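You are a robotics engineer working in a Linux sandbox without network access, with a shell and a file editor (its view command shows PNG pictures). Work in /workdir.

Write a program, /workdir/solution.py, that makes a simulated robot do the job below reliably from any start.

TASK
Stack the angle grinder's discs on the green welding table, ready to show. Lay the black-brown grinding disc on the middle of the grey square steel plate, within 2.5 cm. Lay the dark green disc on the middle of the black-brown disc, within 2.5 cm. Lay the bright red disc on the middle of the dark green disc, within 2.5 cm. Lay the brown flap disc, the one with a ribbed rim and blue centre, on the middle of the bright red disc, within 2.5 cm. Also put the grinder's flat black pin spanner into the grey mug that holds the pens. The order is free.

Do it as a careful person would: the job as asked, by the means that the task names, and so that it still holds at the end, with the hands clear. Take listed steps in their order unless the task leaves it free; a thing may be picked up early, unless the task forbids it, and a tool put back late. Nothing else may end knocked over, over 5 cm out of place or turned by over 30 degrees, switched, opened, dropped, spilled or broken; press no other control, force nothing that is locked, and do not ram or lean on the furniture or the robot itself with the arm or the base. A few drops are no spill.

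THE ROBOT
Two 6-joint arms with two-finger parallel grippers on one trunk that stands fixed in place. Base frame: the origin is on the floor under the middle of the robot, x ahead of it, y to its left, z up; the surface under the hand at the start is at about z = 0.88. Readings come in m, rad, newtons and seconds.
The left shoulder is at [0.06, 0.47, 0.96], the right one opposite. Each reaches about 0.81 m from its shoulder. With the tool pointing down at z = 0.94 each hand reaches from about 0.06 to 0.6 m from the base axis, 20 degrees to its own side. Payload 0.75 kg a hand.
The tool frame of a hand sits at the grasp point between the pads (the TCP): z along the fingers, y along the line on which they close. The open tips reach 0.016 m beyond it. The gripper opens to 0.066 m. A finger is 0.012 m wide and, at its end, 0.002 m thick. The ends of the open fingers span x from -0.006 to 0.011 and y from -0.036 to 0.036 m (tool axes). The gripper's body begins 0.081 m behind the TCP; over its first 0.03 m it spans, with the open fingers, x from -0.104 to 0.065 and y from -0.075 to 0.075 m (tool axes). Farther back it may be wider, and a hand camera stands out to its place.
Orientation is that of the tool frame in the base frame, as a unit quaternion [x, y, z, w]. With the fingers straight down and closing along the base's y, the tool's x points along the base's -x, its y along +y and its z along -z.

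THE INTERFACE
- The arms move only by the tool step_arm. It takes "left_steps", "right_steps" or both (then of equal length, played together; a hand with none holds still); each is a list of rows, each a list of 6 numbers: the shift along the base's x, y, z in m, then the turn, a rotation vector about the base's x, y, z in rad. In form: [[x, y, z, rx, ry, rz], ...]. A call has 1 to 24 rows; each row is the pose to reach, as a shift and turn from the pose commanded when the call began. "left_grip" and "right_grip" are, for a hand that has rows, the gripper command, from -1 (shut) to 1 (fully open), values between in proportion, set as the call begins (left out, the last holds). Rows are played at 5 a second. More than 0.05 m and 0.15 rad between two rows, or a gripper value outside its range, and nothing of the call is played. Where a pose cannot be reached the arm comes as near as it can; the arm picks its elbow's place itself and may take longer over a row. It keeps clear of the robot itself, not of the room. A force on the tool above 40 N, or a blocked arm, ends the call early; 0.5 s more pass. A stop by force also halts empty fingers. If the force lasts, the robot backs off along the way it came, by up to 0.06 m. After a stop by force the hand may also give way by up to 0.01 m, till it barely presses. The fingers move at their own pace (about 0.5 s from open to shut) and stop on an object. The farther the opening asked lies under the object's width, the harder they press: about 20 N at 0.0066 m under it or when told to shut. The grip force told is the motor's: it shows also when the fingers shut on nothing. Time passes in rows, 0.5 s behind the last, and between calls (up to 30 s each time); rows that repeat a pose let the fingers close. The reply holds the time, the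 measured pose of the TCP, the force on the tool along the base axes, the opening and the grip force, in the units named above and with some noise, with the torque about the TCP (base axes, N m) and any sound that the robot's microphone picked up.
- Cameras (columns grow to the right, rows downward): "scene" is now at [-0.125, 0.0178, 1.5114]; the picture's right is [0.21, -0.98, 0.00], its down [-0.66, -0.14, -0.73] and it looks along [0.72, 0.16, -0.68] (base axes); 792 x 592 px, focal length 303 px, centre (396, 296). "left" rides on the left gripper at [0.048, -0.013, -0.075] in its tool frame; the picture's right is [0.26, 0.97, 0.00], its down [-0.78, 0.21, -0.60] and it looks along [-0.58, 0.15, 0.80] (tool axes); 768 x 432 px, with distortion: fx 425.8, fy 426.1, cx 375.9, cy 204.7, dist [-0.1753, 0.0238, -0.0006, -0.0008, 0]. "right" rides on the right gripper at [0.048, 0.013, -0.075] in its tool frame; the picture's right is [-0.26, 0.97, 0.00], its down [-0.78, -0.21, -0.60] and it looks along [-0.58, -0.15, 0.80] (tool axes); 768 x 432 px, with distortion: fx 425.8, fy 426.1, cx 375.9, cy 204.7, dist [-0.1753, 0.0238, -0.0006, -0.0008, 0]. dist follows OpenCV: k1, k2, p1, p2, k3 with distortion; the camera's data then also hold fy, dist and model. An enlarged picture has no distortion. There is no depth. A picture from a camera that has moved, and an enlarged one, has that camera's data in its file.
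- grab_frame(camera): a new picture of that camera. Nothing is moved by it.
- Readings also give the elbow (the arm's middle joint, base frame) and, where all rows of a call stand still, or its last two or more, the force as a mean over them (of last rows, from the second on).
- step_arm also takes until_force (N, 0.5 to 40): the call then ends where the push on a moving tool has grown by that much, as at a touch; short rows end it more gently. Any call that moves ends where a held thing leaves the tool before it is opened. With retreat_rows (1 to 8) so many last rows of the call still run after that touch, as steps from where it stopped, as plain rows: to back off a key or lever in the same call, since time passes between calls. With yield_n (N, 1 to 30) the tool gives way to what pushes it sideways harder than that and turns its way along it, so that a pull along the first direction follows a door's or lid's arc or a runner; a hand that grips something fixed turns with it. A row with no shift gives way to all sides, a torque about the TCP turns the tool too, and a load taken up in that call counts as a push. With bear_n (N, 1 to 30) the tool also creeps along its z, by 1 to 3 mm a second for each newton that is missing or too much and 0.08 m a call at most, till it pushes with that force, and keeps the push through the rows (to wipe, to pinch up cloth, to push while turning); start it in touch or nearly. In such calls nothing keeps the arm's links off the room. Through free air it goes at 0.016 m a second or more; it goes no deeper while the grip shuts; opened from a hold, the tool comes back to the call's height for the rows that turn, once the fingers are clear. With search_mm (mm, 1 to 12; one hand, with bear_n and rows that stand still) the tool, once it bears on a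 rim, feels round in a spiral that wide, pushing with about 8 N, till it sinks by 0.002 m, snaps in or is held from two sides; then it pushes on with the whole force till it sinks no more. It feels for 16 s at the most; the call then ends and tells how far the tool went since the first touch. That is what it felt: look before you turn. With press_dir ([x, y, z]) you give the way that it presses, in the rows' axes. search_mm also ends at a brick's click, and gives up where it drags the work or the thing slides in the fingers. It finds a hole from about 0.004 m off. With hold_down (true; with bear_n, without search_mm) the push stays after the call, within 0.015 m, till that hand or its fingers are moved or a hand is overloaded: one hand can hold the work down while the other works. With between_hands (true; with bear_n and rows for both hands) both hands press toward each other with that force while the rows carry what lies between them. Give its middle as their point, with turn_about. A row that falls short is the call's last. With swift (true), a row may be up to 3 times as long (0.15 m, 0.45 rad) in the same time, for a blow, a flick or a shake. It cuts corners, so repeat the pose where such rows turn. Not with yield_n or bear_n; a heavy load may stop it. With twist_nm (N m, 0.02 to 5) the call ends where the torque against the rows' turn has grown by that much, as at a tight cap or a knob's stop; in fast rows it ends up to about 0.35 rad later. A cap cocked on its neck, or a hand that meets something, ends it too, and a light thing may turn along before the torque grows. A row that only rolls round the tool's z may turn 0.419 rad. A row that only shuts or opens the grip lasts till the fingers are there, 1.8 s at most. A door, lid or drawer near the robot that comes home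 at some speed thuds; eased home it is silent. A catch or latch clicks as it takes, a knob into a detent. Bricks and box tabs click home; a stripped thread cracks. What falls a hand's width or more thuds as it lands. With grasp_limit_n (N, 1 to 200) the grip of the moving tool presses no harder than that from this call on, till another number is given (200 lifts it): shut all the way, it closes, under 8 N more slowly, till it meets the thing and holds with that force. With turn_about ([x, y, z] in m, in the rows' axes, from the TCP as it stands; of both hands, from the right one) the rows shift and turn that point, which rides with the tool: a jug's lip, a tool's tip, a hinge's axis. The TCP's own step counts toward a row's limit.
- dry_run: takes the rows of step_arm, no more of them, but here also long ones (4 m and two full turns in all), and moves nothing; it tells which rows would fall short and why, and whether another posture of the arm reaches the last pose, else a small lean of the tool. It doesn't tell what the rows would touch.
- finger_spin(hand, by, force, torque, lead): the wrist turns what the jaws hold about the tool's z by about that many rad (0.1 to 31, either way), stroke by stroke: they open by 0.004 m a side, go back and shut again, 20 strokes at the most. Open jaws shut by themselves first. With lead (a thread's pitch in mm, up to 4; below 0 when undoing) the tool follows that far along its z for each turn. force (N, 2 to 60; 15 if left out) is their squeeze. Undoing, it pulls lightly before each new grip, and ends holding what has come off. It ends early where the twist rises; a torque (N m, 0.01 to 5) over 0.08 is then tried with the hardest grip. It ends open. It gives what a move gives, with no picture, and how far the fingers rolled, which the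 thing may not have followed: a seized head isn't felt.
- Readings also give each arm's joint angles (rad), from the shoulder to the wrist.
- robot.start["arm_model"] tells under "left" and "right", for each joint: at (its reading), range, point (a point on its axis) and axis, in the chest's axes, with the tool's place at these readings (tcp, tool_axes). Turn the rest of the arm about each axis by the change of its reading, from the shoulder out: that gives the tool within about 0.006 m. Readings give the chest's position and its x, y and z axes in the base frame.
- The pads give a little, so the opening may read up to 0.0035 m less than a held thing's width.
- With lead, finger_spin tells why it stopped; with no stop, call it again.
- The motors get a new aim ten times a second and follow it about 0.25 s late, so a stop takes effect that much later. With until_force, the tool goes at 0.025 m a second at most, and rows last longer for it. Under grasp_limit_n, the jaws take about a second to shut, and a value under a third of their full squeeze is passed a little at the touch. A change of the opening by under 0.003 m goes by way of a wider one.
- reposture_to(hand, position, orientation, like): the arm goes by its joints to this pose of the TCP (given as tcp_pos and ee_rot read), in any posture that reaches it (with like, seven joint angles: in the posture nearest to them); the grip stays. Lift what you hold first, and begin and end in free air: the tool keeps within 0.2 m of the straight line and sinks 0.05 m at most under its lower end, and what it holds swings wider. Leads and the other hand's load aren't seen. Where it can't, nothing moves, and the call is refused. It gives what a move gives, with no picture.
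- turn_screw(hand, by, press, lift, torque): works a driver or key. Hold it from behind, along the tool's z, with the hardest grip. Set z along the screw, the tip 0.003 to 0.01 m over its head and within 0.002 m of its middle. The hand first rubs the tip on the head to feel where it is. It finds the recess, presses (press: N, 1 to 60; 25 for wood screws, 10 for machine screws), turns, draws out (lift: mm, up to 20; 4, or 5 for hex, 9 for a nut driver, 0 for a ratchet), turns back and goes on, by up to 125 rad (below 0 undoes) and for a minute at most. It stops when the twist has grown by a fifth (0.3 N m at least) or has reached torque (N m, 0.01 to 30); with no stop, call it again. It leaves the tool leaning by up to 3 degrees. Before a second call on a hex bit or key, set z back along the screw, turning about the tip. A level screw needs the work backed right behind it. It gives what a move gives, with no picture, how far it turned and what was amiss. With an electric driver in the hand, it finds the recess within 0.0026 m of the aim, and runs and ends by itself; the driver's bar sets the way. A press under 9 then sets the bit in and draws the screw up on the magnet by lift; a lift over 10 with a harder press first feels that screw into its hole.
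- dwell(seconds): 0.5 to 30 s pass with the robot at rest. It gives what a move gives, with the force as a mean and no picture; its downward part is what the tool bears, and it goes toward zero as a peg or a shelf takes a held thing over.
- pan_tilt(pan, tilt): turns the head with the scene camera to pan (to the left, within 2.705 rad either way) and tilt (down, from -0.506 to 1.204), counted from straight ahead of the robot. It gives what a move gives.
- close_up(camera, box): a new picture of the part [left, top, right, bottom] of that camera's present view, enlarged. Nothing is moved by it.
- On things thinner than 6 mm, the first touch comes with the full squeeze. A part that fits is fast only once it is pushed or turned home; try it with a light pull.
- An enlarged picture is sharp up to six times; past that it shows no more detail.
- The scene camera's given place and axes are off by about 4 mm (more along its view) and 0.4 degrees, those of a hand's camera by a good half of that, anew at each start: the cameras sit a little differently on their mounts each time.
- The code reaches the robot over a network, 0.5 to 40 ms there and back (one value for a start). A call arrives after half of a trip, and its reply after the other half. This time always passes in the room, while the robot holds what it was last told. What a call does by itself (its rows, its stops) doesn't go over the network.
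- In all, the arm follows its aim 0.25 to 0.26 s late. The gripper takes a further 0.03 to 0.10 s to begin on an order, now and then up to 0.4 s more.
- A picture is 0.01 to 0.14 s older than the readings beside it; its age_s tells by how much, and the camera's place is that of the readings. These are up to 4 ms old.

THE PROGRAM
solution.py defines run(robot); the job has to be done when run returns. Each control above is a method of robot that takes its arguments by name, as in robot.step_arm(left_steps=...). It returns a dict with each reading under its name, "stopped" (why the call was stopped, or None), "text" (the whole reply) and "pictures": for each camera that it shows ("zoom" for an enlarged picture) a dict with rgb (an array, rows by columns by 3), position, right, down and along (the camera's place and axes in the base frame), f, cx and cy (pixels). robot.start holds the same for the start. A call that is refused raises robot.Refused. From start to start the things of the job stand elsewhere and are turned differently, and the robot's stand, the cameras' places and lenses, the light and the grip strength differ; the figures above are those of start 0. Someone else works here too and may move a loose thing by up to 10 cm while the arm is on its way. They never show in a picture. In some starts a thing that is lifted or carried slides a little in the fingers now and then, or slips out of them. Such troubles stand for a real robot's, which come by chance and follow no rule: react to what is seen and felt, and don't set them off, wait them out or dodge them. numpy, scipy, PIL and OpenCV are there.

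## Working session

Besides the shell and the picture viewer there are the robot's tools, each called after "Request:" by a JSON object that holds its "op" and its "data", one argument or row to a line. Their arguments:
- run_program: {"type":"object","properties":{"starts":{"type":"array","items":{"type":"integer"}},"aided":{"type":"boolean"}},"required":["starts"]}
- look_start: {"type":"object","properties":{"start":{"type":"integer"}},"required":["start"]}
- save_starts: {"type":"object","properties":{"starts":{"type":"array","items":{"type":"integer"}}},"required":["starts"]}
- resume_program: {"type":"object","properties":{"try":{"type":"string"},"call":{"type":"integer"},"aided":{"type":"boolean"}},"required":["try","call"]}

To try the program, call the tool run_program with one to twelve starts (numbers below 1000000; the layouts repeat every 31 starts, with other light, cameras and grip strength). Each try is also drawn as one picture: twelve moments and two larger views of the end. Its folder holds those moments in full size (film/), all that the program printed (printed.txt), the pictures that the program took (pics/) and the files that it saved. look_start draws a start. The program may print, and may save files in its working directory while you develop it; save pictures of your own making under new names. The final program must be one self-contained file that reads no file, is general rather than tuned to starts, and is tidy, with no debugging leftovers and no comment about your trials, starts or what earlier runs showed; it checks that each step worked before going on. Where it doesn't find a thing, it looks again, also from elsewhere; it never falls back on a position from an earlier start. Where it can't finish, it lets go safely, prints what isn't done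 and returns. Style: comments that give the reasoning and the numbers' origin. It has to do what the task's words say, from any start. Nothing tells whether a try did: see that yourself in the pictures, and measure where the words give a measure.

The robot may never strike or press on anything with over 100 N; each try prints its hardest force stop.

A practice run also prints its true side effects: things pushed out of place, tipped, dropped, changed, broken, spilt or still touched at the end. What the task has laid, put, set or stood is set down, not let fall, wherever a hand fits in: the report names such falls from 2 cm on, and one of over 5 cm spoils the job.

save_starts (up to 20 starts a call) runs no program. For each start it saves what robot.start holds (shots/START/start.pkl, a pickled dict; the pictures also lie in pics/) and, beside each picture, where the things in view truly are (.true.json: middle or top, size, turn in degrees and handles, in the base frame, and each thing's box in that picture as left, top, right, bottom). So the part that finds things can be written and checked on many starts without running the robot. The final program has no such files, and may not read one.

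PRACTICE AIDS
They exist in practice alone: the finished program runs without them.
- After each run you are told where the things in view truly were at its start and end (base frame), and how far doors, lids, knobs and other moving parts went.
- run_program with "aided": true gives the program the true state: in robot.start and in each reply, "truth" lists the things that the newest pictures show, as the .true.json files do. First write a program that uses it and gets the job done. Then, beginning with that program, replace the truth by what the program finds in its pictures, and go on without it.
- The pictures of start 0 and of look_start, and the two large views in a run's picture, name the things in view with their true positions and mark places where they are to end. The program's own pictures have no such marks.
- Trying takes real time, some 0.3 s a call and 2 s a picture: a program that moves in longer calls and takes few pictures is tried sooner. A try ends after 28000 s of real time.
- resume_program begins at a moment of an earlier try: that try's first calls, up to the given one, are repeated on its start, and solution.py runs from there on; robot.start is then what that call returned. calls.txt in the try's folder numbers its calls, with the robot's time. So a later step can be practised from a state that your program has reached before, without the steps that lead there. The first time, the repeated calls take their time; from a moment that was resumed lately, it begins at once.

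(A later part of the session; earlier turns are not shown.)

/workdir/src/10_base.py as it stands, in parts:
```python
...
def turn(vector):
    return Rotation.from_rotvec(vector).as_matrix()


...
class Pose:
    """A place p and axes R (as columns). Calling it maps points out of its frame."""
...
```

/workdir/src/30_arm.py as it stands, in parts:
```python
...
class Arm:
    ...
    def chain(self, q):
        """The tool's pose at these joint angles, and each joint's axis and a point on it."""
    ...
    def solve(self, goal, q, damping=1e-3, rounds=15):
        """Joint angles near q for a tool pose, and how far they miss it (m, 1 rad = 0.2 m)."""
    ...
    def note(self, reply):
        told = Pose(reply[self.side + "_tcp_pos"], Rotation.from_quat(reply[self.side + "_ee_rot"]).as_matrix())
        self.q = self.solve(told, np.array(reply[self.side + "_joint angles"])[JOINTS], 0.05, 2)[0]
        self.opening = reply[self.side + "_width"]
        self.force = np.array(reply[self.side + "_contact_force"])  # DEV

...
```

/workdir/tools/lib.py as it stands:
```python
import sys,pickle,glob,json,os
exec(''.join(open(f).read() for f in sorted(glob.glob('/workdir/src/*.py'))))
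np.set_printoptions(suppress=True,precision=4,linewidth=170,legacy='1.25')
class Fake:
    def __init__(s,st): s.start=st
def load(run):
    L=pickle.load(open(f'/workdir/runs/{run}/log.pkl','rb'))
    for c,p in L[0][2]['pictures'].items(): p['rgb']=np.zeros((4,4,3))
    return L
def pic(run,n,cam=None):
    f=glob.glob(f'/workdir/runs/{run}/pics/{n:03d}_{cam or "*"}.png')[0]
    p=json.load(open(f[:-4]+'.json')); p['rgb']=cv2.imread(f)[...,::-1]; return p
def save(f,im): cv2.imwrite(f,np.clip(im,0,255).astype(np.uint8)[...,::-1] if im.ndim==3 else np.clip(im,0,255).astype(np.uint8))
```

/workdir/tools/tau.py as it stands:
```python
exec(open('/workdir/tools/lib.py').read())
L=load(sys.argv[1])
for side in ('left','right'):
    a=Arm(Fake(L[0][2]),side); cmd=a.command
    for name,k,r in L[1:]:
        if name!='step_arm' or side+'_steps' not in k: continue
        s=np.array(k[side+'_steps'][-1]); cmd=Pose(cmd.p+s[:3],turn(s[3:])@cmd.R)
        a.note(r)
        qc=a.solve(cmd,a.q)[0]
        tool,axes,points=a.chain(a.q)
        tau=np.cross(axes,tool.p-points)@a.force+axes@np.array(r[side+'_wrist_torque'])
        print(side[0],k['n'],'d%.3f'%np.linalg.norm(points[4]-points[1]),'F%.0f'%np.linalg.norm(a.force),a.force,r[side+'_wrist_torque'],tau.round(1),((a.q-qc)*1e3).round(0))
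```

```bash
cd /workdir && grep -v "lower\|under\|survey\|mount" runs/010_start0/dbg.txt | cut -c1-170 | sed -n '115,200p'; grep -n "touch\|TROUBLE\|hold" runs/010_start16/dbg.txt | cut -c1-120 | head -40; cat dev/exp_disc.py | head -70
```

```text
[304]    sq [0.314 0.1   0.891] depth 0.0 press 2.6 [0.3 2.9 0.2] [ 1.3 -2.4  0.4] 15 23
[305] TROUBLE a move was stopped: stopped in row 5 (right hand): the force on the tool passed its limit at 40 N (the readings are from after the stop); the commanded pose
[306]    sq [0.314 0.1   0.888] depth 8.0 press 10.2 [8.4 0.9 3.7] [10.5 -3.4  3.5] 29 39
[307]    sq [0.314 0.1   0.885] depth 8.0 press 10.2 [8.6 1.  6.6] [11.  -3.3  6.5] 28 22
[315]   places stee*(447,-9,6) blac*(447,-8,11) dark*(447,-8,16) red (448,-8,22) flap(324,99,11) pin (386,-153,3) pen (567,-232,97)
[315] STEP flap disc 2
[315]  flap 0.7 [ 0.3244  0.0986  0.891  -1.5708  0.61    0.61  ] 0.8 [ 0.4476 -0.0088  0.913  -1.5708  0.61    0.61  ]
[317]   see left flap disc (0.45, 0.67) [ 0.8 -0.9  0.5] [ 0.1 -0.2]
[323]   touch flap left lean 0.61 -0.5
[325]   see right flap disc (0.77, 0.75) [-1.5  0.5  0.4] [0.  0.2]
[332]   touch flap right lean 0.61 -0.9
[333]    sq [0.324 0.098 0.891] depth 0.0 press 2.3 [1.8 1.7 0. ] [ 2.4 -3.   0.1] 15 22
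[334] TROUBLE a move was stopped: stopped in row 5 (right hand): the force on the tool passed its limit at 40 N (the readings are from after the stop); the commanded pose
[335]    sq [0.324 0.098 0.888] depth 8.0 press 10.1 [7.9 0.8 3.2] [ 9.4 -3.4  2.8] 32 39
[336]    sq [0.324 0.098 0.885] depth 8.0 press 10.1 [8.1 0.9 6.2] [ 9.7 -3.4  5.9] 33 28
[344]   places stee*(447,-9,6) blac*(447,-8,11) dark*(447,-8,16) red (448,-8,22) flap(334,97,11) pin (386,-153,3) pen (566,-232,97)
[344] STEP flap disc 3
[344]  flap 0.7 [ 0.3335  0.0965  0.891  -1.7453  0.61    0.61  ] 0.8 [ 0.4476 -0.0088  0.913  -1.5708  0.61    0.61  ]
[346]   see left flap disc (0.43, 0.7) [ 0.2 -1.4 -0. ] [ 0.  -0.1]
[352]   touch flap left lean 0.61 -0.6
[354]   see right flap disc (0.73, 0.77) [-0.5  0.5  0.5] [0.  0.2]
[362]   touch flap right lean 0.61 -1.1
[363]    sq [0.333 0.096 0.89 ] depth 0.0 press 2.6 [1.5 4.1 0.1] [ 2.1 -1.3  0.8] 16 23
[364] TROUBLE a move was stopped: stopped in row 5 (right hand): the force on the tool passed its limit at 40 N (the readings are from after the stop); the commanded pose
[365] TROUBLE a move was stopped: stopped in row 3 (right hand): the force on the tool passed its limit at 40 N (the readings are from after the stop); the commanded pose
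[374]   places stee*(447,-9,6) blac*(447,-8,11) dark*(447,-8,16) red (448,-8,22) flap(340,99,11) pin (386,-153,3) pen (567,-232,97)
[374] STEP flap disc 4
[374]  flap 0.9 [ 0.3403  0.0986  0.891  -1.9199  0.61    0.61  ] 0.8 [ 0.4477 -0.0088  0.913  -1.5708  0.61    0.61  ]
[376]   see left flap disc (0.3, 0.72) [-0.4 -1.3 -0.2] [ 0.1 -0. ]
[382]   touch flap left lean 0.61 -0.2
[384]   see right flap disc (0.68, 0.76) [-0.3 -0.1  0.4] [-0.1 -0. ]
[390]   touch flap right lean 0.61 -0.9
[391]    sq [0.34  0.098 0.891] depth 0.0 press 2.3 [1.1 2.5 0. ] [ 0.6 -2.2 -0.1] 12 22
[392] TROUBLE a move was stopped: stopped in row 5 (right hand): the force on the tool passed its limit at 40 N (the readings are from after the stop); the commanded pose
[393]    sq [0.34  0.098 0.888] depth 8.0 press 9.7 [4.1 3.8 2.8] [ 4.7 -0.   2.8] 26 37
[394]    sq [0.34  0.098 0.885] depth 8.0 press 9.7 [4.2 4.1 5.7] [5.  0.2 5.8] 28 29
[402]   places stee*(447,-9,6) blac*(447,-8,11) dark*(447,-8,16) red (448,-8,22) flap(345,100,11) pin (386,-153,3) pen (567,-232,97)
[402] STEP flap disc 5
[402]  flap 0.9 [ 0.3451  0.1001  0.891  -1.9199  0.61    0.61  ] 0.8 [ 0.4476 -0.0088  0.913  -1.5708  0.61    0.61  ]
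[404]   see left flap disc (0.35, 0.67) [-0.2 -1.   0.1] [-0.2 -0.3]
[410]   touch flap left lean 0.61 -0.7
[412]   see right flap disc (0.69, 0.73) [-0.3 -0.1  0.8] [0.1 0.1]
[418]   touch flap right lean 0.61 -1.4
[419]    sq [0.345 0.1   0.89 ] depth 0.0 press 2.3 [2.1 2.4 0.8] [ 1.  -2.1  0.6] 17 24
[420] TROUBLE a move was stopped: stopped in row 5 (right hand): the force on the tool passed its limit at 40 N (the readings are from after the stop); the commanded pose
[421]    sq [0.345 0.1   0.887] depth 8.0 press 9.6 [5.1 4.7 3. ] [6.  0.9 2.8] 26 32
[422]    sq [0.345 0.1   0.884] depth 8.0 press 9.6 [5.3 5.1 6.3] [6.4 1.2 5.9] 28 24
[430]   places stee*(447,-9,6) blac*(447,-8,11) dark*(447,-8,16) red (448,-8,22) flap(351,102,11) pin (386,-153,3) pen (566,-232,97)
[430] STEP flap disc 6
[430]  flap 0.9 [ 0.351   0.1025  0.891  -1.9199  0.61    0.61  ] 0.8 [ 0.4476 -0.0088  0.913  -1.5708  0.61    0.61  ]
[432]   see left flap disc (0.3,)
[432] TROUBLE the flap disc is not where it was
[436]   places stee*(447,-9,6) blac*(447,-8,11) dark*(447,-8,16) red (448,-8,22) flap(351,102,11) pin (386,-153,3) pen (567,-232,97)
[436] STEP flap disc 7
[436]  flap 0.9 [ 0.351   0.1025  0.891  -1.9199  0.61    0.61  ] 0.8 [ 0.4477 -0.0088  0.913  -1.5708  0.61    0.61  ]
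[438]   see left flap disc (0.3, 0.7) [-0.3 -0.6  0.1] [-0.1  0.1]
[444]   touch flap left lean 0.61 -0.9
[446]   see right flap disc (0.74, 0.74) [-0.3  0.3  0.5] [ 0.1 -0.1]
[452]   touch flap right lean 0.61 -1.2
[453]    sq [0.351 0.102 0.89 ] depth 0.0 press 2.3 [2.4 3.  0.3] [ 1.9 -1.6  0.1] 10 23
[454] TROUBLE a move was stopped: stopped in row 5 (right hand): the force on the tool passed its limit at 40 N (the readings are from after the stop); the commanded pose
[455]    sq [0.351 0.102 0.887] depth 8.0 press 9.8 [4.2 4.1 3. ] [ 5.1 -0.1  2.9] 28 39
[456]    sq [0.351 0.102 0.884] depth 8.0 press 9.9 [4.5 4.4 6. ] [5.4 0.1 5.8] 30 34
[464]   places stee*(447,-9,6) blac*(447,-8,11) dark*(447,-8,16) red (448,-8,22) flap(356,104,11) pin (386,-153,3) pen (567,-232,97)
[464] STEP flap disc 8
[464]  flap 1.1 [ 0.356   0.1042  0.891  -1.9199  0.61    0.61  ] 0.8 [ 0.4477 -0.0089  0.913  -1.5708  0.61    0.61  ]
[466]   see left flap disc (0.34, 0.69) [-0.3 -0.9 -0.1] [ 0.1 -0.1]
[472]   touch flap left lean 0.61 -0.7
[474]   see right flap disc (0.73, 0.75) [-0.1 -0.   0.3] [0.1 0.2]
[480]   touch flap right lean 0.61 -1.0
[481]    sq [0.356 0.104 0.89 ] depth 0.0 press 2.2 [0.6 2.2 0.1] [ 0.4 -2.5  0. ] 14 23
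[482] TROUBLE a move was stopped: stopped in row 5 (right hand): the force on the tool passed its limit at 40 N (the readings are from after the stop); the commanded pose
[483]    sq [0.356 0.104 0.887] depth 8.0 press 9.8 [3.8 4.2 2.8] [4.8 0.1 2.6] 29 37
[484]    sq [0.356 0.104 0.884] depth 8.0 press 9.8 [4.4 4.4 6. ] [5.3 0.2 5.7] 30 24
[492]   places stee*(447,-9,6) blac*(447,-8,11) dark*(447,-8,16) red (448,-8,22) flap(361,106,11) pin (386,-153,3) pen (566,-232,97)
[492] STEP flap disc 9
[492]  flap 1.2 [ 0.3608  0.1056  0.891  -2.0944  0.61    0.61  ] 0.8 [ 0.4477 -0.0088  0.913  -1.5708  0.61    0.61  ]
[494]   see left flap disc (0.19,)
[494] TROUBLE the flap disc is not where it was
[498]   places stee*(447,-9,6) blac*(447,-8,11) dark*(447,-8,16) red (448,-8,22) flap(361,106,11) pin (386,-153,3) pen (567,-232,97)
[498] STEP pin spanner 1
[501]   see right pen mug (0.23,)
[501] TROUBLE the mug is not where it was
[505]   places stee*(447,-9,6) blac*(447,-8,11) dark*(447,-8,16) red (448,-8,22) flap(361,106,11) pin (386,-153,3) pen (567,-232,97)
[505] STEP pin spanner 2
[508]   see right pen mug (0.25,)
27:[33]   touch black-brown disc lean 0.52 -0.4
28:[34]   hold black-brown disc 0.0479 [-4.9  5.6  2.1]
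29:[35] TROUBLE a move was stopped: stopped in row 5 (left hand): the held thing left the tool; the commanded pose is no
41:[52]   touch black-brown disc lean 0.52 -0.3
42:[53]   hold black-brown disc 0.0475 [ 8.5 -3.8 -1.1]
43:[54] TROUBLE a move was stopped: stopped in row 5 (left hand): the held thing left the tool; the commanded pose is no
54:[71]   touch black-brown disc lean 0.52 -0.8
55:[72]   hold black-brown disc 0.0475 [-2.7 -1.6  3.2]
56:[73] TROUBLE a move was stopped: stopped in row 5 (left hand): the held thing left the tool; the commanded pose is no
67:[90]   touch black-brown disc lean 0.52 -1.0
68:[91]   hold black-brown disc 0.0469 [-9.4  4.2  3.1]
69:[92]   hold black-brown disc 0.0465 [  0.1  -0.9 -12.4]
70:[95]   hold black-brown disc 0.0462 [ 19.3 -17.9  -2.8]
85:[119]   touch dark green disc lean 0.52 -0.6
86:[120]   hold dark green disc 0.0455 [-3.8  5.8  3.4]
87:[121] TROUBLE a move was stopped: stopped in row 4 (left hand): the held thing left the tool; the commanded pose is n
99:[139]   touch dark green disc lean 0.52 -0.3
100:[140]   hold dark green disc 0.0452 [-6.7 11.   1. ]
101:[141] TROUBLE a move was stopped: stopped in row 4 (left hand): the held thing left the tool; the commanded pose is 
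113:[159]   touch dark green disc lean 0.52 -0.6
114:[160]   hold dark green disc 0.0446 [-3.8  5.2  4.6]
115:[161] TROUBLE a move was stopped: stopped in row 5 (left hand): the held thing left the tool; the commanded pose is 
127:[179]   touch dark green disc lean 0.52 -0.7
128:[180]   hold dark green disc 0.0452 [-0.6  0.2  3.1]
129:[181] TROUBLE a move was stopped: stopped in row 4 (left hand): the held thing left the tool; the commanded pose is 
141:[199]   touch dark green disc lean 0.52 -0.6
142:[200]   hold dark green disc 0.0449 [-7.9 11.7  0.5]
143:[201] TROUBLE a move was stopped: stopped in row 5 (left hand): the held thing left the tool; the commanded pose is 
155:[220]   touch dark green disc lean 0.52 -0.6
156:[221]   hold dark green disc 0.0452 [ 1.  -0.4  1.7]
157:[222] TROUBLE a move was stopped: stopped in row 5 (left hand): the held thing left the tool; the commanded pose is 
169:[240]   touch dark green disc lean 0.52 -1.0
170:[241]   hold dark green disc 0.0455 [ 2.4 -3.3  2.9]
171:[242] TROUBLE a move was stopped: stopped in row 4 (left hand): the held thing left the tool; the commanded pose is 
183:[260]   touch dark green disc lean 0.52 -0.5
184:[261]   hold dark green disc 0.0449 [-0.6  1.2  2.3]
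185:[262] TROUBLE a move was stopped: stopped in row 4 (left hand): the held thing left the tool; the commanded pose is 
197:[280]   touch dark green disc lean 0.52 -0.7
198:[281]   hold dark green disc 0.0446 [-6.3  6.4  0.4]
199:[282]   hold dark green disc 0.0446 [ -0.3   0.8 -11.5]
def dbg(*a):
    print(f'[{REC.n}]',*a,file=open('dbg.txt','a'))
def survey(robot, scene):
    found={}
    for y in (-0.3,0.3):
        mid=np.array([0.43,y,TABLE_Z])
        uv=scene.project(mid+[[x,yy,z] for x in(-.24,.3) for yy in(-.38,.38) for z in(0,.03)])
        box=np.clip(np.r_[uv.min(0),uv.max(0)],0,[792,592]*2).astype(int).tolist()
        v=View(robot.close_up(camera='scene',box=box)['pictures']['zoom'])
        for t in STACK+[SPANNER]:
            p=locate(v,t,mid+UP*TOP[t],(.27,.33))
            if p is not None and (t not in found or v.q>found[t][1]): found[t]=(p,v.q)
    dbg({t.name[:5]:(p.p[:2].round(3).tolist(),q) for t,(p,q) in found.items()})
    return {t:p for t,(p,q) in found.items()}
TOP={t:t.thickness for t in STACK+[SPANNER]}
def see(a,t,known,cal=True):
    v=a.look(); p=locate(v,t,known.p,(.05,.05),.01,.05 if cal else .005)
    seen=v.pose.inverse()*p
    if cal: a.calibrate(seen,known,0)
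    p2=a.true_camera(a.q,a.errors)*seen
    dbg(' see',t.name,v.q,((p.p-known.p)*1e3).round(1),np.degrees(p.R[:2,2]).round(1),'->',((p2.p-known.p)*1e3).round(1),np.degrees(p2.R[:2,2]).round(1))
    return p2,(a.q,seen)
def tipat(p,yaw,lean,tip=TIP):
    R=tool_axes(yaw,heading(yaw-np.pi/2)*lean); return Pose(p-R@tip,R)
def st(a,g,tag): dbg(' ',tag,((a.tool.p-g.p)*1e3).round(1),np.degrees(turn_vector(g.R.T@a.tool.R)).round(1),'F',a.force,'w',a.opening,a.squeeze)
def run(robot):
    arms={s:Arm(robot,s) for s in ('left','right')}
    park={s:Pose([.28,y,1.12],tool_axes(0)) for s,y in (('left',.53),('right',-.53))}
    for s,a in arms.items(): a.move(park[s],.04)
    robot.pan_tilt(pan=0,tilt=0.85)
    scene=View(robot.grab_frame(camera='scene')['pictures']['scene'])
    for under,t in zip(STACK,STACK[1:]):
        F=survey(robot,scene)
        a=min(arms.values(),key=lambda a:apart(a.shoulder,F[t].p)+apart(a.shoulder,F[under].p))
        lean=np.radians(22); sg=1 if a.side=='right' else -1
        y0=bearing(F[under].p-a.shoulder); y1=bearing(F[t].p-a.shoulder)
        def lookpose(p,y):
            return tipat(p,y,lean,[-.022,0,.085])
        a.move(lookpose(F[under].p,y0),opening=.066); _,tgt=see(a,under,F[under])
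        a.move(lookpose(F[t].p,y1)); p,_=see(a,t,F[t])
        off,w,depth=(0,.044,.0065) if t is FLAP else ((t.radius+.011)/2,t.radius-.011+.016,t.thickness)
        def grasp(p,y): return tipat(p+heading(y+sg*np.pi/2)*off-UP*(depth-.005*np.sin(lean)),y,lean)
        g=grasp(p.p,y1); a.move(g.shifted(UP*(depth+.012)),.02,opening=w,within=.002); st(a,g,'hover')
        p,_=see(a,t,F[t],False); g=grasp(p.p,y1)
        a.move(g.shifted(UP*(depth+.004)),.005,within=.0015); st(a,g,'hover2')
        for d in (.002,0,-.002,-.004):
            a.move(g.shifted(UP*d),.003,learn=False); st(a,g,f'down {d}')
        u=scene.project(g.p); box=(np.r_[u,u]+[-66,-50,66,50]).astype(int).tolist(); robot.close_up(camera='scene',box=box)
        a.grip(0); st(a,g,'shut'); a.look()
        a.move(g.shifted(UP*.04),.008); st(a,g,'lift'); a.look(); robot.close_up(camera='scene',box=box)
        dbg([(x['name'],x['centre'],x['tilt']) for x in robot.truth.values() if 'disc' in x['name']])
        top=(a.true_camera(tgt[0],a.errors)*tgt[1]).p; g=grasp(top+UP*t.thickness,y0)
        a.move(g.shifted(UP*.02),.02,within=.002); st(a,g,'over')
        for d in (.006,.002,0,-.002,-.004):
            a.move(g.shifted(UP*d),.004,learn=False); st(a,g,f'down {d}')
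        a.grip(a.opening+.011); st(a,g,'open')
        a.move(a.tool.shifted(UP*.02),.005); a.move(a.tool.shifted(UP*.12)); a.move(park[a.side],.04)
        TOP[t]=TOP[under]+t.thickness
    survey(robot,scene)
```

```bash
cd /workdir && ls runs/010_start0 runs/010_start0/pics | head -60; python3 -c "
import pickle
L=pickle.load(open('runs/010_start0/log.pkl','rb'))
for n,k,r in L:
    if k.get('n') in (33,34,35,36,37,304,305,306) and n=='step_arm': print(k['n'], r['text'][:900].replace('\n',' | '), '\n')
"
```

```text
runs/010_start0:
calls.txt
dbg.txt
film
film.png
log.pkl
pics
printed.txt
solution.py

runs/010_start0/pics:
000_left.json
000_left.png
000_right.json
000_right.png
000_scene.json
000_scene.png
002_scene.json
002_scene.png
006_zoom.json
006_zoom.png
007_zoom.json
007_zoom.png
010_left.json
010_left.png
012_left.json
012_left.png
015_left.json
015_left.png
019_right.json
019_right.png
021_right.json
021_right.png
023_right.json
023_right.png
026_zoom.json
026_zoom.png
027_zoom.json
027_zoom.png
030_left.json
030_left.png
033_left.json
033_left.png
049_zoom.json
049_zoom.png
050_zoom.json
050_zoom.png
053_left.json
053_left.png
056_left.json
056_left.png
072_zoom.json
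072_zoom.png
073_zoom.json
073_zoom.png
076_left.json
076_left.png
079_left.json
079_left.png
095_zoom.json
33 time_s: 53.5 | left_tcp_pos: [0.3719, 0.3591, 0.8982] | left_ee_rot: [-0.037, 0.967, -0.006, 0.253] | left_contact_force: [-9.3, 4.1, -1.5] | left_wrist_torque: [-0.26, -0.26, -0.15] | left_width: 0.0631 | left_gripper_force: 0.0 | left_joint angles: [0.483, -0.155, 0.0, 2.424, -0.534, 0.475, 0.988] | left_elbow: [0.071, 0.4642, 1.2659] | right_tcp_pos: [0.2777, -0.5265, 1.1263] | right_ee_rot: [-0.019, 0.999, -0.019, -0.018] | right_contact_force: [3.7, -1.3, -0.6] | right_wrist_torque: [-0.01, -0.18, 0.0] | right_width: 0.0661 | right_gripper_force: 0.2 | right_joint angles: [-0.215, -0.401, 0.0, 1.749, -0.045, 1.82, -0.265] | right_elbow: [-0.0008, -0.457, 1.2589] | left joints allow a turn about the tool's z of: [4.014, -2.094] | chest position: [-0.0, 0.0001, 0.96] | chest axes: [[1.0, 0.0, 0.0], [0.0, 1.0, 0.0], [0.0, 0.0, 1.0]] | head pan, tilt: [0.0, 0.85] 

34 time_s: 55.3 | left_tcp_pos: [0.3724, 0.3599, 0.8987] | left_ee_rot: [-0.036, 0.967, -0.004, 0.253] | left_contact_force: [-5.3, 0.2, 2.3] | left_mean force: [-6.34, 1.25, 2.14] | left_wrist_torque: [0.54, 0.19, 0.16] | left_width: 0.0475 | left_gripper_force: 20.1 | left_joint angles: [0.482, -0.155, 0.0, 2.423, -0.536, 0.476, 0.986] | left_elbow: [0.071, 0.4642, 1.2659] | right_tcp_pos: [0.2776, -0.5265, 1.1264] | right_ee_rot: [-0.019, 0.999, -0.019, -0.017] | right_contact_force: [4.6, 0.2, -0.9] | right_mean force: [4.43, -0.57, -0.49] | right_wrist_torque: [0.02, -0.11, 0.03] | right_width: 0.0661 | right_gripper_force: 0.0 | right_joint angles: [-0.215, -0.401, 0.0, 1.749, -0.045, 1.82, -0.265] | right_elbow: [-0.0008, -0.457, 1.2589] | left joints allow a turn about the tool's z of: [4.014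, -2.094] | chest position: [-0.0001, 0.0001, 0.96] | chest axes: [[1.0, 0.0, 0.0001], [0.0, 1.0, 0.0], [-0.0001, 0.0, 1.0]] | head pan, 

35 time_s: 56.6 | left_tcp_pos: [0.374, 0.359, 0.9154] | left_ee_rot: [-0.037, 0.966, -0.005, 0.257] | left_contact_force: [0.0, -1.5, 6.3] | left_wrist_torque: [0.29, 0.32, 0.16] | left_width: 0.0 | left_gripper_force: 15.4 | left_joint angles: [0.485, -0.195, 0.0, 2.396, -0.496, 0.529, 0.941] | left_elbow: [0.0599, 0.47, 1.266] | right_tcp_pos: [0.2775, -0.5266, 1.1266] | right_ee_rot: [-0.019, 0.999, -0.019, -0.017] | right_contact_force: [-2.6, 0.5, -2.8] | right_wrist_torque: [-0.13, -0.18, 0.01] | right_width: 0.0661 | right_gripper_force: 0.0 | right_joint angles: [-0.215, -0.401, 0.0, 1.749, -0.045, 1.82, -0.265] | right_elbow: [-0.0008, -0.457, 1.2589] | left joints allow a turn about the tool's z of: [4.014, -2.094] | chest position: [-0.0, 0.0001, 0.96] | chest axes: [[1.0, 0.0, 0.0], [0.0, 1.0, 0.0], [0.0, 0.0, 1.0]] | head pan, tilt: [0.0, 0.85] | stopped in row 4 (left hand): the held thing left the tool; the commande 

36 time_s: 57.9 | left_tcp_pos: [0.3734, 0.3589, 0.9144] | left_ee_rot: [-0.038, 0.966, -0.005, 0.255] | left_contact_force: [-3.2, 0.1, 1.7] | left_mean force: [-2.9, 0.49, 2.31] | left_wrist_torque: [-0.22, -0.24, -0.17] | left_width: 0.011 | left_gripper_force: 0.1 | left_joint angles: [0.485, -0.192, 0.0, 2.398, -0.49, 0.529, 0.939] | left_elbow: [0.061, 0.4692, 1.2659] | right_tcp_pos: [0.2775, -0.5266, 1.1267] | right_ee_rot: [-0.019, 0.999, -0.019, -0.017] | right_contact_force: [-1.5, 0.8, -2.8] | right_mean force: [-1.97, 0.91, -3.22] | right_wrist_torque: [-0.09, -0.18, -0.02] | right_width: 0.0661 | right_gripper_force: 0.0 | right_joint angles: [-0.215, -0.401, 0.0, 1.749, -0.045, 1.82, -0.265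] | right_elbow: [-0.0008, -0.457, 1.2589] | left joints allow a turn about the tool's z of: [4.014, -2.094] | chest position: [-0.0, 0.0001, 0.96] | chest axes: [[1.0, 0.0, 0.0], [0.0, 1.0, 0.0], [0.0, 0.0, 1.0]] | head pan, tilt: [ 

37 time_s: 59.2 | left_tcp_pos: [0.3735, 0.3592, 0.9283] | left_ee_rot: [-0.04, 0.967, -0.001, 0.252] | left_contact_force: [2.7, 1.8, -9.8] | left_wrist_torque: [-0.21, -0.33, -0.16] | left_width: 0.011 | left_gripper_force: 0.1 | left_joint angles: [0.487, -0.222, 0.0, 2.367, -0.45, 0.592, 0.892] | left_elbow: [0.0531, 0.474, 1.266] | right_tcp_pos: [0.2779, -0.5264, 1.1268] | right_ee_rot: [-0.019, 0.999, -0.019, -0.017] | right_contact_force: [-1.8, 0.6, -2.1] | right_wrist_torque: [-0.12, -0.16, -0.02] | right_width: 0.0661 | right_gripper_force: 0.0 | right_joint angles: [-0.215, -0.401, 0.0, 1.749, -0.045, 1.82, -0.265] | right_elbow: [-0.0008, -0.457, 1.2589] | left joints allow a turn about the tool's z of: [3.84, -2.094] | chest position: [-0.0, 0.0001, 0.96] | chest axes: [[1.0, 0.0, 0.0], [0.0, 1.0, 0.0], [0.0, 0.0, 1.0]] | head pan, tilt: [0.0, 0.85] 

304 time_s: 440.0 | left_tcp_pos: [0.3139, 0.1641, 0.9012] | left_ee_rot: [0.653, 0.692, -0.227, 0.207] | left_contact_force: [-9.6, 11.7, 2.0] | left_wrist_torque: [-0.04, 0.25, -0.15] | left_width: 0.0661 | left_gripper_force: 0.3 | left_joint angles: [0.637, 0.091, 0.0, 2.168, 0.857, 0.681, -1.506] | left_elbow: [0.129, 0.4191, 1.2529] | right_tcp_pos: [0.3104, 0.0466, 0.8911] | right_ee_rot: [0.715, -0.643, -0.19, -0.198] | right_contact_force: [-10.7, -20.8, 1.3] | right_wrist_torque: [0.34, -0.14, -0.2] | right_width: 0.0661 | right_gripper_force: 0.0 | right_joint angles: [1.018, 0.559, 0.0, 1.431, 0.452, 0.73, -0.935] | right_elbow: [0.1698, -0.292, 1.1829] | left joints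 allow a turn about the tool's z of: [1.571, -4.538] | right joints allow a turn about the tool's z of: [4.014, -2.094] | chest position: [0.0, -0.0, 0.9599] | chest axes: [[1.0, 0.0, 0.0], [0.0, 1.0, 0.0], [0.0, 0.0, 1.0]] | head pan, tilt: [0.0, 0.85] 

305 time_s: 441.6 | left_tcp_pos: [0.3186, 0.1641, 0.9011] | left_ee_rot: [0.65, 0.697, -0.223, 0.205] | left_contact_force: [-2.0, 2.6, 0.7] | left_wrist_torque: [-0.06, -0.39, 0.31] | left_width: 0.0661 | left_gripper_force: 0.5 | left_joint angles: [0.635, 0.098, 0.0, 2.152, 0.833, 0.681, -1.475] | left_elbow: [0.131, 0.4178, 1.2529] | right_tcp_pos: [0.3166, 0.0469, 0.8912] | right_ee_rot: [0.718, -0.643, -0.184, -0.192] | right_contact_force: [0.6, 0.5, 0.2] | right_wrist_torque: [0.15, -0.32, -0.07] | right_width: 0.0661 | right_gripper_force: 0.1 | right_joint angles: [1.011, 0.574, 0.0, 1.398, 0.431, 0.757, -0.925] | right_elbow: [0.173, -0.2901, 1.18] | left joints allow a turn about the tool's z of: [1.571, -4.538] | right joints allow a turn about the tool's z of: [3.84, -2.094] | chest position: [-0.0001, -0.0, 0.9599] | chest axes: [[1.0, 0.0, 0.0001], [0.0, 1.0, 0.0], [-0.0001, 0.0, 1.0]] | head pan, tilt: [0.0, 0.85] |  

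306 time_s: 442.7 | left_tcp_pos: [0.3215, 0.1622, 0.9017] | left_ee_rot: [0.646, 0.7, -0.217, 0.212] | left_contact_force: [2.5, 25.2, 14.9] | left_wrist_torque: [0.46, 1.04, -0.68] | left_width: 0.0661 | left_gripper_force: 0.3 | left_joint angles: [0.641, 0.096, 0.0, 2.152, 0.834, 0.658, -1.468] | left_elbow: [0.1312, 0.4169, 1.253] | right_tcp_pos: [0.32, 0.0457, 0.8915] | right_ee_rot: [0.716, -0.647, -0.176, -0.194] | right_contact_force: [-11.7, -37.4, 3.5] | right_wrist_torque: [0.03, 0.12, -0.07] | right_width: 0.0661 | right_gripper_force: 0.2 | right_joint angles: [1.011, 0.574, 0.0, 1.393, 0.405, 0.757, -0.901] | right_elbow: [0.173, -0.2901, 1.18] | left joints allow a turn about the tool's z of: [1.571, -4.538] | right joints allow a turn about the tool's z of: [3.84, -2.094] | chest position: [-0.0003, -0.0, 0.9599] | chest axes: [[1.0, 0.0, 0.0003], [0.0, 1.0, 0.0], [-0.0003, 0.0, 1.0]] | head pan, tilt: [0.0, 0.85] |  
```

```bash
cd /workdir && cat tools/stiff.py; python3 tools/tau.py 010_start0 | awk '$2>=286 && $2<=312' | cut -c1-190; python3 tools/tau.py 008_start4 | tail -42 | cut -c1-190; cat dev/exp_two.py
```

```text
exec(open('/workdir/tools/lib.py').read())
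rows=[]
for run in sys.argv[1:]:
    L=load(run)
    for side in ('left','right'):
        a=Arm(Fake(L[0][2]),side); cmd=a.command
        for name,k,r in L[1:]:
            if name!='step_arm' or side+'_steps' not in k: continue
            s=np.array(k[side+'_steps'][-1]); cmd=Pose(cmd.p+s[:3],turn(s[3:])@cmd.R)
            a.note(r)
            if r['stopped']: break
            qc=a.solve(cmd,a.q)[0]
            tool,axes,points=a.chain(a.q)
            tau=np.cross(axes,tool.p-points)@a.force+axes@np.array(r[side+'_wrist_torque'])
            g=np.zeros(6)
            for kg, place, n in ((0.8, points[2], 2), (0.55, points[4], 3), (0.9, tool([0, 0, -0.11]), 6)):
                g[:n] -= 9.81 * kg * np.cross(axes[:n], place - points[:n])[:, 2]
            rows.append((a.q-qc,tau,g))
D=np.array(rows); print(D.shape)
for j in range(6):
    A=np.c_[D[:,1,j],D[:,2,j],np.ones(len(D))]; y=D[:,0,j]
    c=np.linalg.lstsq(A,y,rcond=None)[0]; print(j,c,'res',np.std(y-A@c),'sd y',y.std(),'sd tau',D[:,1,j].std())
print(a.points,a.limits)
l 287 d0.330 F12 [-9.3  7.1  0.6] [0.08, 0.32, -0.33] [ 1.   0.2  3.8 -0.8  2.4 -0.1] [  26.   69.  172.   30. -182. -112.]
l 289 d0.335 F6 [2.1 0.2 6.1] [0.08, 0.33, -0.31] [-0.4 -2.1 -2.1  0.4  0.  -0.1] [  27.  103.  129.   68. -181. -137.]
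l 290 d0.330 F7 [2.4 0.7 6.7] [0.04, 0.28, -0.27] [-0.6 -2.4 -2.3  0.4 -0.1 -0.1] [  28.  104.  125.   79. -179. -142.]
l 291 d0.330 F7 [-2.9  1.1  6.2] [0.06, 0.06, -0.14] [ 0.7 -2.1 -0.7  0.2  0.7 -0.1] [  31.  108.  123.   82. -174. -149.]
l 292 d0.330 F10 [-0.6  1.7 10. ] [0.09, 0.17, -0.19] [-0.1 -3.5 -2.3  0.5  0.4 -0.1] [  30.  106.  119.   84. -173. -150.]
l 293 d0.330 F15 [ 1.1  3.5 14.1] [0.14, 0.61, -0.48] [-0.7 -4.7 -3.2  0.6  0.6 -0. ] [  27.  103.  117.   89. -170. -153.]
l 294 d0.331 F8 [-6.3  5.1 -1. ] [-0.01, -0.31, 0.21] [ 0.4  0.6  2.9 -0.6  0.9 -0. ] [  29.  109.  136.   75. -187. -145.]
l 304 d0.335 F15 [-9.6 11.7  2. ] [-0.04, 0.25, -0.15] [ 0.1  0.3  4.7 -1.   2.2  0. ] [  19.  103.  138.   75. -170. -154.]
l 305 d0.339 F3 [-2.   2.6  0.7] [-0.06, -0.39, 0.31] [-0.4 -0.4  0.5 -0.2 -0.1  0. ] [  -3.   97.  140.   58. -159. -146.]
l 306 d0.339 F29 [ 2.5 25.2 14.9] [0.46, 1.04, -0.68] [-6.7 -4.   1.1 -1.7  0.7  0. ] [ -37.   81.  152.   47. -148. -144.]
l 307 d0.338 F28 [ 2.5 20.9 18.1] [0.4, 0.65, -0.31] [-5.9 -5.8 -1.1 -1.   0.2  0.1] [ -36.   80.  133.   45. -143. -140.]
l 308 d0.338 F9 [ 4.3 -1.3 -7.4] [-0.05, 0.05, -0.02] [-1.   2.7  0.8 -0.4 -0.7  0. ] [  -3.  108.  153.   59. -163. -144.]
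l 309 d0.331 F14 [ 9.3 -9.3 -4.6] [0.06, -0.31, 0.18] [-0.5  0.9 -3.3  0.5 -2.2 -0. ] [   3.  106.  151.   62. -177. -143.]
l 310 d0.342 F9 [ 0.2 -2.2 -9. ] [-0.13, -0.34, 0.26] [ 0.3  3.   2.2 -0.4 -0.3  0. ] [  -1.   66.  191.   20. -167. -116.]
l 311 d0.427 F13 [ -7.5  -2.5 -10.1] [0.05, -0.46, -0.06] [ 0.1  0.5  3.5  0.1  1.1 -0.1] [ -56.  -47.  301.  -34. -181.  -70.]
r 295 d0.475 F16 [ -8.7 -13.9   1. ] [-0.35, 0.21, 0.22] [ 0.9  0.2  4.6 -0.5  3.3 -0.1] [  24.   95.  179.  -55. -131.  -67.]
r 297 d0.492 F7 [2.1 2.5 5.9] [-0.39, 0.25, 0.21] [-0.2 -3.1 -2.6  0.3 -0.5 -0. ] [  22.  116.  126.  -59. -118.  -50.]
r 298 d0.491 F8 [-3.3 -6.9  2.8] [0.28, -0.18, -0.13] [-0.2 -1.5  0.8 -0.1  0.7  0. ] [  20.  118.  132.  -55. -127.  -54.]
r 299 d0.490 F7 [2.8 2.7 6.4] [-0.4, 0.23, 0.19] [-0.6 -3.4 -2.9  0.2 -0.7 -0. ] [  20.  125.  111.  -66. -107.  -45.]
r 300 d0.490 F7 [1.3 1.9 6.3] [-0.35, 0.26, 0.2] [ 0.  -3.3 -2.5  0.3 -0.3 -0. ] [  20.  128.  106.  -64. -104.  -45.]
r 301 d0.490 F12 [ 4.9  2.9 10.7] [-0.43, -0.02, 0.05] [-1.7 -6.1 -5.   0.2 -1.5 -0. ] [  19.  129.  103.  -65. -104.  -43.]
r 302 d0.489 F16 [ 7.1  5.7 13.2] [-0.4, 0.28, 0.22] [-2.  -7.6 -6.8  0.5 -2.1 -0. ] [  19.  127.  103.  -62. -108.  -44.]
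r 303 d0.489 F19 [ 9.9 15.7 -4.1] [0.4, -0.23, -0.18] [-1.3  0.6 -4.5  0.3 -3.5  0. ] [  21.  149.  132.  -59. -128.  -53.]
r 304 d0.494 F23 [-10.7 -20.8   1.3] [0.34, -0.14, -0.2] [ 0.1  0.5  6.  -0.6  3.5  0.1] [  17.  115.  143.  -59. -127.  -53.]
r 305 d0.500 F1 [0.6 0.5 0.2] [0.15, -0.32, -0.07] [-0.3 -0.5 -0.6 -0.2 -0.5 -0.1] [   0.  107.  146.  -69. -102.  -62.]
r 306 d0.500 F39 [-11.7 -37.4   3.5] [0.03, 0.12, -0.07] [-3.8  0.6  9.7 -1.7  6.   0.1] [-26.  88. 169. -90. -81. -57.]
r 307 d0.500 F22 [  5.1 -14.7  15.4] [-0.72, 0.88, 0.67] [-5.8 -7.1 -1.7 -0.9  1.2 -0.1] [-25.  91. 144. -94. -75. -46.]
r 308 d0.500 F9 [ 1.6  6.  -7.1] [0.35, -0.26, -0.16] [ 0.6  3.3  0.5  0.  -0.9  0. ] [   3.  116.  179.  -64. -117.  -59.]
r 309 d0.492 F22 [11.3 18.6 -2.6] [-0.4, 0.19, 0.21] [-0.7  0.6 -4.9  0.3 -3.2 -0.1] [   4.  119.  169.  -69. -120.  -57.]
r 310 d0.491 F20 [11.2 16.9 -3. ] [0.33, -0.19, -0.13] [-1.2  1.1 -4.5  0.2 -3.8  0. ] [   6.   82.  222.  -65. -145.  -77.]
r 312 d0.436 F14 [ -8.5   2.5 -10.9] [0.0, -0.48, 0.03] [0.1 0.5 3.8 0.4 1.3 0. ] [ -68.  -33.  411.  -16. -221.  -88.]
l 1 d0.425 F15 [11.9  1.7  8.3] [-0.14, 0.31, 0.05] [ 0.3  0.3 -3.8  0.3 -2.   0.1] [-2. 22.  3.  3. -3. -1.]
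l 7 d0.532 F22 [-15.9  14.3  -3. ] [-0.03, 0.02, 0.06] [ 1.2  1.7  6.  -0.2  4.2  0.1] [-4. -5. 30.  1. -6. -3.]
l 9 d0.384 F16 [ 12.2 -10.3   0.1] [0.22, 0.26, -0.14] [-0.5  0.2 -4.6  0.5 -2.7 -0. ] [  0.  30.  12.   3. -12.  -9.]
l 11 d0.323 F15 [12.8 -6.8 -4.2] [0.13, -0.31, 0.17] [-1.1  0.7 -3.8  0.6 -2.9 -0. ] [ -4.  34.   3.   1.  -5. -11.]
l 17 d0.334 F12 [-9.7  7.3  2.3] [0.08, 0.2, -0.36] [ 1.  -0.1  3.7 -0.9  2.3 -0.2] [-6. -0. 16. -3.  6. -7.]
l 18 d0.332 F8 [2.2 0.3 7.2] [0.07, 0.3, -0.23] [-0.5 -2.5 -2.4  0.5 -0.  -0. ] [ -5.   1.   4.   8.  -1. -15.]
l 19 d0.332 F6 [-4.1 -1.   3.7] [0.06, -0.39, 0.13] [ 1.3 -1.5 -0.3  0.2  0.5 -0.1] [ -0.   2.   7.  12.  -4. -24.]
l 20 d0.332 F4 [-1.2  1.   3.9] [-0.1, 0.15, -0.2] [ 0.3 -1.3 -0.5  0.2  0.5 -0.1] [  1.   6.   9.  13.   1. -20.]
l 24 d0.336 F12 [-9.9  7.1  1.6] [-0.04, 0.19, -0.08] [ 0.9  0.3  4.  -0.7  2.1  0. ] [ -8.   4.  16.  13.   5. -22.]
l 25 d0.337 F12 [-8.9  7.6  3.1] [-0.01, 0.38, -0.17] [ 0.6 -0.2  3.5 -0.6  2.2  0.1] [ -7.   3.  13.   8.   3. -12.]
l 26 d0.337 F11 [-5.7  8.4  3.7] [-0.02, 0.35, -0.18] [-0.5 -0.6  2.5 -0.6  1.5  0.1] [-14.   1.  16.   8.   5. -22.]
l 27 d0.338 F19 [-11.6  14.9   3.7] [-0.06, 0.38, -0.14] [-0.7 -0.1  5.4 -1.3  2.6  0.1] [-19.  -2.  20.   6.   6. -24.]
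l 31 d0.343 F12 [  0.6   5.5 -10.4] [-0.04, -0.23, 0.33] [-2.   3.8  3.7 -1.3 -0.5  0.1] [-17.  35.  18.   5.  -2. -22.]
l 33 d0.352 F11 [  0.4   5.  -10.1] [-0.06, -0.2, 0.25] [-1.7  3.7  3.7 -1.3 -0.2  0.1] [-15.  37.  16.  -1.  -2. -21.]
l 37 d0.502 F26 [-15.8  20.8  -2.1] [-0.16, -0.17, 0.12] [-1.4  1.8  7.2 -1.7  4.1  0. ] [-22.   3.  26.  -5.  -4. -17.]
l 39 d0.498 F8 [2.  6.3 4. ] [0.37, 0.12, -0.23] [-3.  -1.8 -0.4 -0.8  0.2 -0.1] [-19.   6.   9.  -9.   2. -11.]
l 40 d0.496 F13 [-2.3 10.4  7.7] [0.27, 0.2, -0.2] [-2.8 -3.5 -0.  -0.6  1.1 -0.1] [-21.  -0.   8.  -3.   4. -14.]
l 41 d0.496 F15 [ 0.2  9.8 10.9] [0.32, 0.27, -0.31] [-3.5 -5.3 -1.7 -0.5  0.6 -0.1] [-20.  -3.   3.  -9.   9.  -7.]
l 42 d0.496 F14 [ 1.9  7.4 11.2] [0.35, 0.27, -0.28] [-3.3 -5.6 -2.6 -0.3  0.1 -0.1] [-20.  -4.   4.  -8.   8.  -9.]
l 44 d0.487 F20 [ 14.4 -13.6  -3.4] [0.05, -0.15, 0.02] [-0.9  0.6 -4.6  0.6 -3.4 -0.1] [ 1. 46. -2.  5.  1. -7.]
l 45 d0.465 F19 [ 15.  -11.4  -2.9] [0.02, -0.31, 0.15] [-1.3  0.6 -4.6  0.5 -3.6 -0.1] [ -2.  44.   8.  12. -10. -16.]
r 2 d0.423 F8 [1.3 1.3 8. ] [0.02, 0.39, -0.06] [ 0.3 -1.3 -2.1  0.2  0.2  0.1] [ -5. -11.  12.   3. -10.  -1.]
r 12 d0.522 F20 [-14.9 -13.5  -3.4] [-0.24, 0.14, 0.1] [ 1.   2.2  6.3 -0.6  4.3 -0. ] [-2.  3. 27.  5. -2. -6.]
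r 14 d0.572 F30 [-14.4 -25.7  -6.4] [0.39, -0.14, -0.07] [ 0.6  3.5  7.5 -0.2  5.6  0. ] [-4.  4. 19. 14. -6. -7.]
r 16 d0.483 F22 [12.9 17.3 -0.4] [-0.34, 0.23, 0.21] [-1.3 -0.1 -5.4  0.4 -3.3 -0. ] [ -2.  47.  -5.  10.   8. -11.]
r 21 d0.513 F21 [-11.2 -18.1  -1. ] [0.3, -0.2, -0.18] [ 0.9  1.3  5.7 -0.5  3.4  0. ] [ -6.   4.  23.  18.  -6. -24.]
r 22 d0.516 F20 [ -9.1 -18.2   0.7] [-0.35, 0.21, 0.24] [ 0.2  1.2  5.6 -0.7  3.8 -0.1] [ -4.   6.  21.  14.  -2. -18.]
r 24 d0.522 F17 [ -8.1 -15.    0.1] [0.03, 0.1, 0.04] [ 0.4  1.   4.5 -0.4  3.   0. ] [ -5.   6.  18.  12.  -1. -14.]
r 25 d0.524 F24 [-12.5 -20.9  -1.6] [0.3, -0.16, -0.15] [ 1.   2.1  6.7 -0.5  4.   0. ] [ -5.   8.  17.   8.  -3. -13.]
r 26 d0.525 F27 [-12.4 -24.5   0.2] [0.31, -0.13, -0.11] [-0.   1.3  6.8 -0.7  4.3  0. ] [ -7.   6.  21.   7.  -1. -17.]
r 27 d0.526 F31 [-13.7 -27.5   0.7] [0.3, -0.09, -0.09] [-0.1  1.2  7.5 -0.8  4.8  0. ] [-10.   4.  25.   7.   0. -21.]
r 31 d0.530 F12 [ -1.   -6.6 -10.1] [0.31, -0.18, -0.06] [-1.3  6.1  5.  -1.   1.4 -0. ] [-10.  54.  22.   9.  -0. -24.]
r 33 d0.534 F14 [ -2.7  -8.2 -10.7] [0.35, -0.19, -0.14] [-0.9  6.4  5.7 -0.9  1.8  0. ] [ -9.  52.  26.   8.  -0. -20.]
r 37 d0.500 F19 [17.3  8.  -2.8] [-0.04, -0.44, -0.05] [-4.1  0.6 -4.3 -0.6 -3.9 -0.2] [-16.  48.   5. -10.   2. -20.]
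r 39 d0.496 F8 [ 3.  -3.7  7. ] [-0.4, 0.33, 0.41] [-2.2 -3.3 -1.9 -0.3  0.  -0.2] [-19.  11.  -4. -12.  21. -13.]
r 40 d0.494 F11 [ 4.5 -5.6  8.8] [-0.4, 0.33, 0.43] [-3.5 -4.3 -2.5 -0.5 -0.2 -0.2] [-21.  10.  -2. -11.  18. -16.]
r 41 d0.493 F11 [ 4.9 -5.4  8.4] [-0.39, 0.35, 0.41] [-3.6 -4.1 -2.5 -0.5 -0.3 -0.2] [-21.   6.   1. -10.  15. -15.]
r 42 d0.493 F12 [ 4.2 -5.7  9.3] [-0.41, 0.31, 0.41] [-3.4 -4.6 -2.6 -0.5 -0.2 -0.2] [-21.   4.   1. -10.  15. -14.]
r 44 d0.484 F17 [11.7 11.4 -5. ] [0.12, -0.32, -0.25] [-0.7  1.4 -3.4  0.4 -3.1  0. ] [-1. 49. -4.  6.  4. -5.]
r 45 d0.464 F19 [15.2 10.9 -3.7] [0.19, -0.26, -0.33] [-1.7  1.  -4.4  0.6 -3.7  0.1] [ 2. 44. -3.  6.  0. -3.]
def run(robot):
    arms={s:Arm(robot,s) for s in ('left','right')}; L,R=arms['left'],arms['right']
    park={s:Pose([.28,y,1.12],tool_axes(0)) for s,y in (('left',.53),('right',-.53))}
    for s,a in arms.items(): a.move(park[s],.04)
    robot.pan_tilt(pan=0,tilt=0.85)
    scene=View(robot.grab_frame(camera='scene')['pictures']['scene'])
    F=survey(robot,scene)
    lean=np.radians(35); yaw={L:-np.pi/2,R:np.pi/2}; fl={}; tg={}
    C=np.array([-.0016,0,.016])
    def hold(a,p,gap,h=.0075): return tipat(p-UP*(.011-h)-heading(yaw[a])*(.0471+gap),yaw[a],lean,C)
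    for a in (L,R):
        a.move(tipat(F[PLATE].p,yaw[a],.38,[-.035,0,.09])); _,tg[a]=see(a,PLATE,F[PLATE])
        a.move(tipat(F[FLAP].p,yaw[a],.38,[-.035,0,.09])); fl[a],_=see(a,FLAP,F[FLAP])
        a.move(hold(a,fl[a].p,.06).shifted(UP*.03))
    def zoom(p,w=100):
        u=scene.project(p); robot.close_up(camera='scene',box=(np.r_[u,u]+[-w,-w,w,w//2]).astype(int).tolist())
        t=robot.truth['flap disc']; dbg('   truth',t['centre'],t['tilt'],t['foot_top_z'])
    for a in (L,R):
        a.move(hold(a,fl[a].p,.012).shifted(UP*.012),.02)
        g=hold(a,fl[a].p,.006); a.move(g,.005,within=.001); st(a,g,'ready')
    zoom(fl[L].p)
    def both(goals,count,tag):
        play({a:a.commands(a.plan(g,q=a.aim,count=count),a.aim) for a,g in goals.items()})
        for a,g in goals.items(): st(a,g,tag+' '+a.side)
    for d in (0,-.002,-.004,-.006):
        both({a:hold(a,fl[a].p,d) for a in (L,R)},2,f'sq {d}')
    zoom(fl[L].p,60); L.look(); R.look()
    both({a:hold(a,fl[a].p+UP*.015,d) for a in (L,R)},4,'lift'); zoom(fl[L].p,60)
    both({a:hold(a,fl[a].p+UP*.035,d) for a in (L,R)},4,'lift'); zoom(fl[L].p,60); L.look(); R.look()
    top={a:(a.true_camera(tg[a][0],a.errors)*tg[a][1]).p+UP*.011 for a in (L,R)}
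    both({a:hold(a,top[a]+UP*.03,d) for a in (L,R)},18,'carry'); zoom(top[L])
    for z in (.01,.003,0,-.002):
        both({a:hold(a,top[a]+UP*z,d) for a in (L,R)},4,f'down {z}')
    zoom(top[L],60)
    both({a:hold(a,top[a],.01) for a in (L,R)},5,f'open')
    both({a:hold(a,top[a]+UP*.03,.06) for a in (L,R)},5,f'away'); zoom(top[L],60)
```

```bash
cd /workdir && cat > tools/stiff.py <<'EOF'
exec(open('/workdir/tools/lib.py').read())
for run in sys.argv[1:]:
    L=load(run)
    for side in ('left','right'):
        rows=[]
        a=Arm(Fake(L[0][2]),side); cmd=a.command; ok=False
        for name,k,r in L[1:]:
            if name!='step_arm' or side+'_steps' not in k: continue
            s=np.array(k[side+'_steps'][-1]); cmd=Pose(cmd.p+s[:3],turn(s[3:])@cmd.R)
            q0=a.q; a.note(r)
            if r['stopped']: cmd=a.chain(a.q)[0]; ok=True; continue
            qc=a.solve(cmd,a.q)[0]
            tool,axes,points=a.chain(a.q)
            tau=np.cross(axes,tool.p-points)@a.force+axes@np.array(r[side+'_wrist_torque'])
            g=np.zeros(6)
            for kg, place, n in ((0.8, points[2], 2), (0.55, points[4], 3), (0.9, tool([0, 0, -0.11]), 6)):
                g[:n] -= 9.81 * kg * np.cross(axes[:n], place - points[:n])[:, 2]
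            rows.append((a.q-qc,tau,g,np.full(6,k['n']),a.q-q0))
        D=np.array(rows)
        if len(D)<20: continue
        d=np.diff(D,axis=0); m=d[:,3,0]==1
        out=[];res=[];sag=[]
        for j in range(6):
            A=np.c_[d[m,1,j],d[m,2,j]]; y=d[m,0,j]
            c=least_squares(lambda c:A@c-y,[0,0],loss='cauchy',f_scale=.002).x; out.append(1/c[0]); sag.append(c[1]); res.append(np.median(abs(A@c-y))*1e3)
        fr=[np.median(abs(D[abs(D[:,4,j])>.05,1,j])) for j in range(6)]
        print(run,side,len(D),'Kp',np.round(out),'sag',np.round(sag,4),'res',np.round(res,1),'fric',np.round(fr,1))
EOF
python3 tools/stiff.py 005_start0 008_start4 009_start6 010_start0 010_start16
```

```text
005_start0 left 43 Kp [ 817. 2937. 3634. -343. 2593. -487.] sag [ 0.     -0.0022 -0.0259 -0.5908 -0.079  40.3064] res [0.8 3.  2.3 1.7 3.2 1.7] fric [0.3 0.9 3.8 0.2 1.5 0.1]
005_start0 right 42 Kp [  833. -3057.  7422.  -205. -1517.    28.] sag [  0.      -0.0006  -0.0639  -0.6697  -0.1806 530.5307] res [1.  3.9 3.6 1.2 3.4 2.6] fric [0.3 1.6 3.6 0.1 0.7 0. ]
008_start4 left 21 Kp [127100.    801.    762.    100.   4492.    -24.] sag [ 0.      0.0037  0.0348 -0.2727  0.3146 -0.2181] res [1.2 1.5 2.2 2.9 1.9 4.6] fric [1.1 0.6 4.6 0.6 2.8 0.1]
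009_start6 right 26 Kp [-1933.   723.   564.  2207.   352.    34.] sag [ 0.      0.0152 -0.0082  0.028   0.0213  6.7278] res [1.8 1.7 1.5 8.7 1.4 3.5] fric [0.3 1.7 3.6 0.4 0.8 0. ]
010_start0 left 182 Kp [  1253.    455.    610.    248. -25698.     41.] sag [ 0.      0.0007 -0.0034 -0.0457  0.006  26.0379] res [2.3 2.7 2.2 4.  4.5 5.3] fric [0.4 1.4 3.4 0.4 0.8 0. ]
010_start0 right 257 Kp [ 1338.   717.   575.  1235. -4019.   -67.] sag [ 0.      0.007   0.001  -0.0669 -0.0182 -2.5628] res [1.5 3.  3.2 3.  4.2 4.4] fric [0.3 0.7 4.2 0.3 2.7 0. ]
010_start16 left 224 Kp [ 2602.   690.   687. -1114.   899.    35.] sag [  0.       0.0102   0.0055  -0.0212  -0.0111 -12.6101] res [1.2 3.2 2.1 2.7 3.4 4.3] fric [0.4 1.3 4.2 0.3 1.3 0. ]
010_start16 right 81 Kp [ 549.  227.  535.  -36. 8095.  189.] sag [  0.       0.0059   0.0068  -0.2125   0.0055 491.322 ] res [1.  2.9 2.4 6.2 3.2 7. ] fric [0.3 1.  4.4 0.3 2.5 0. ]
```

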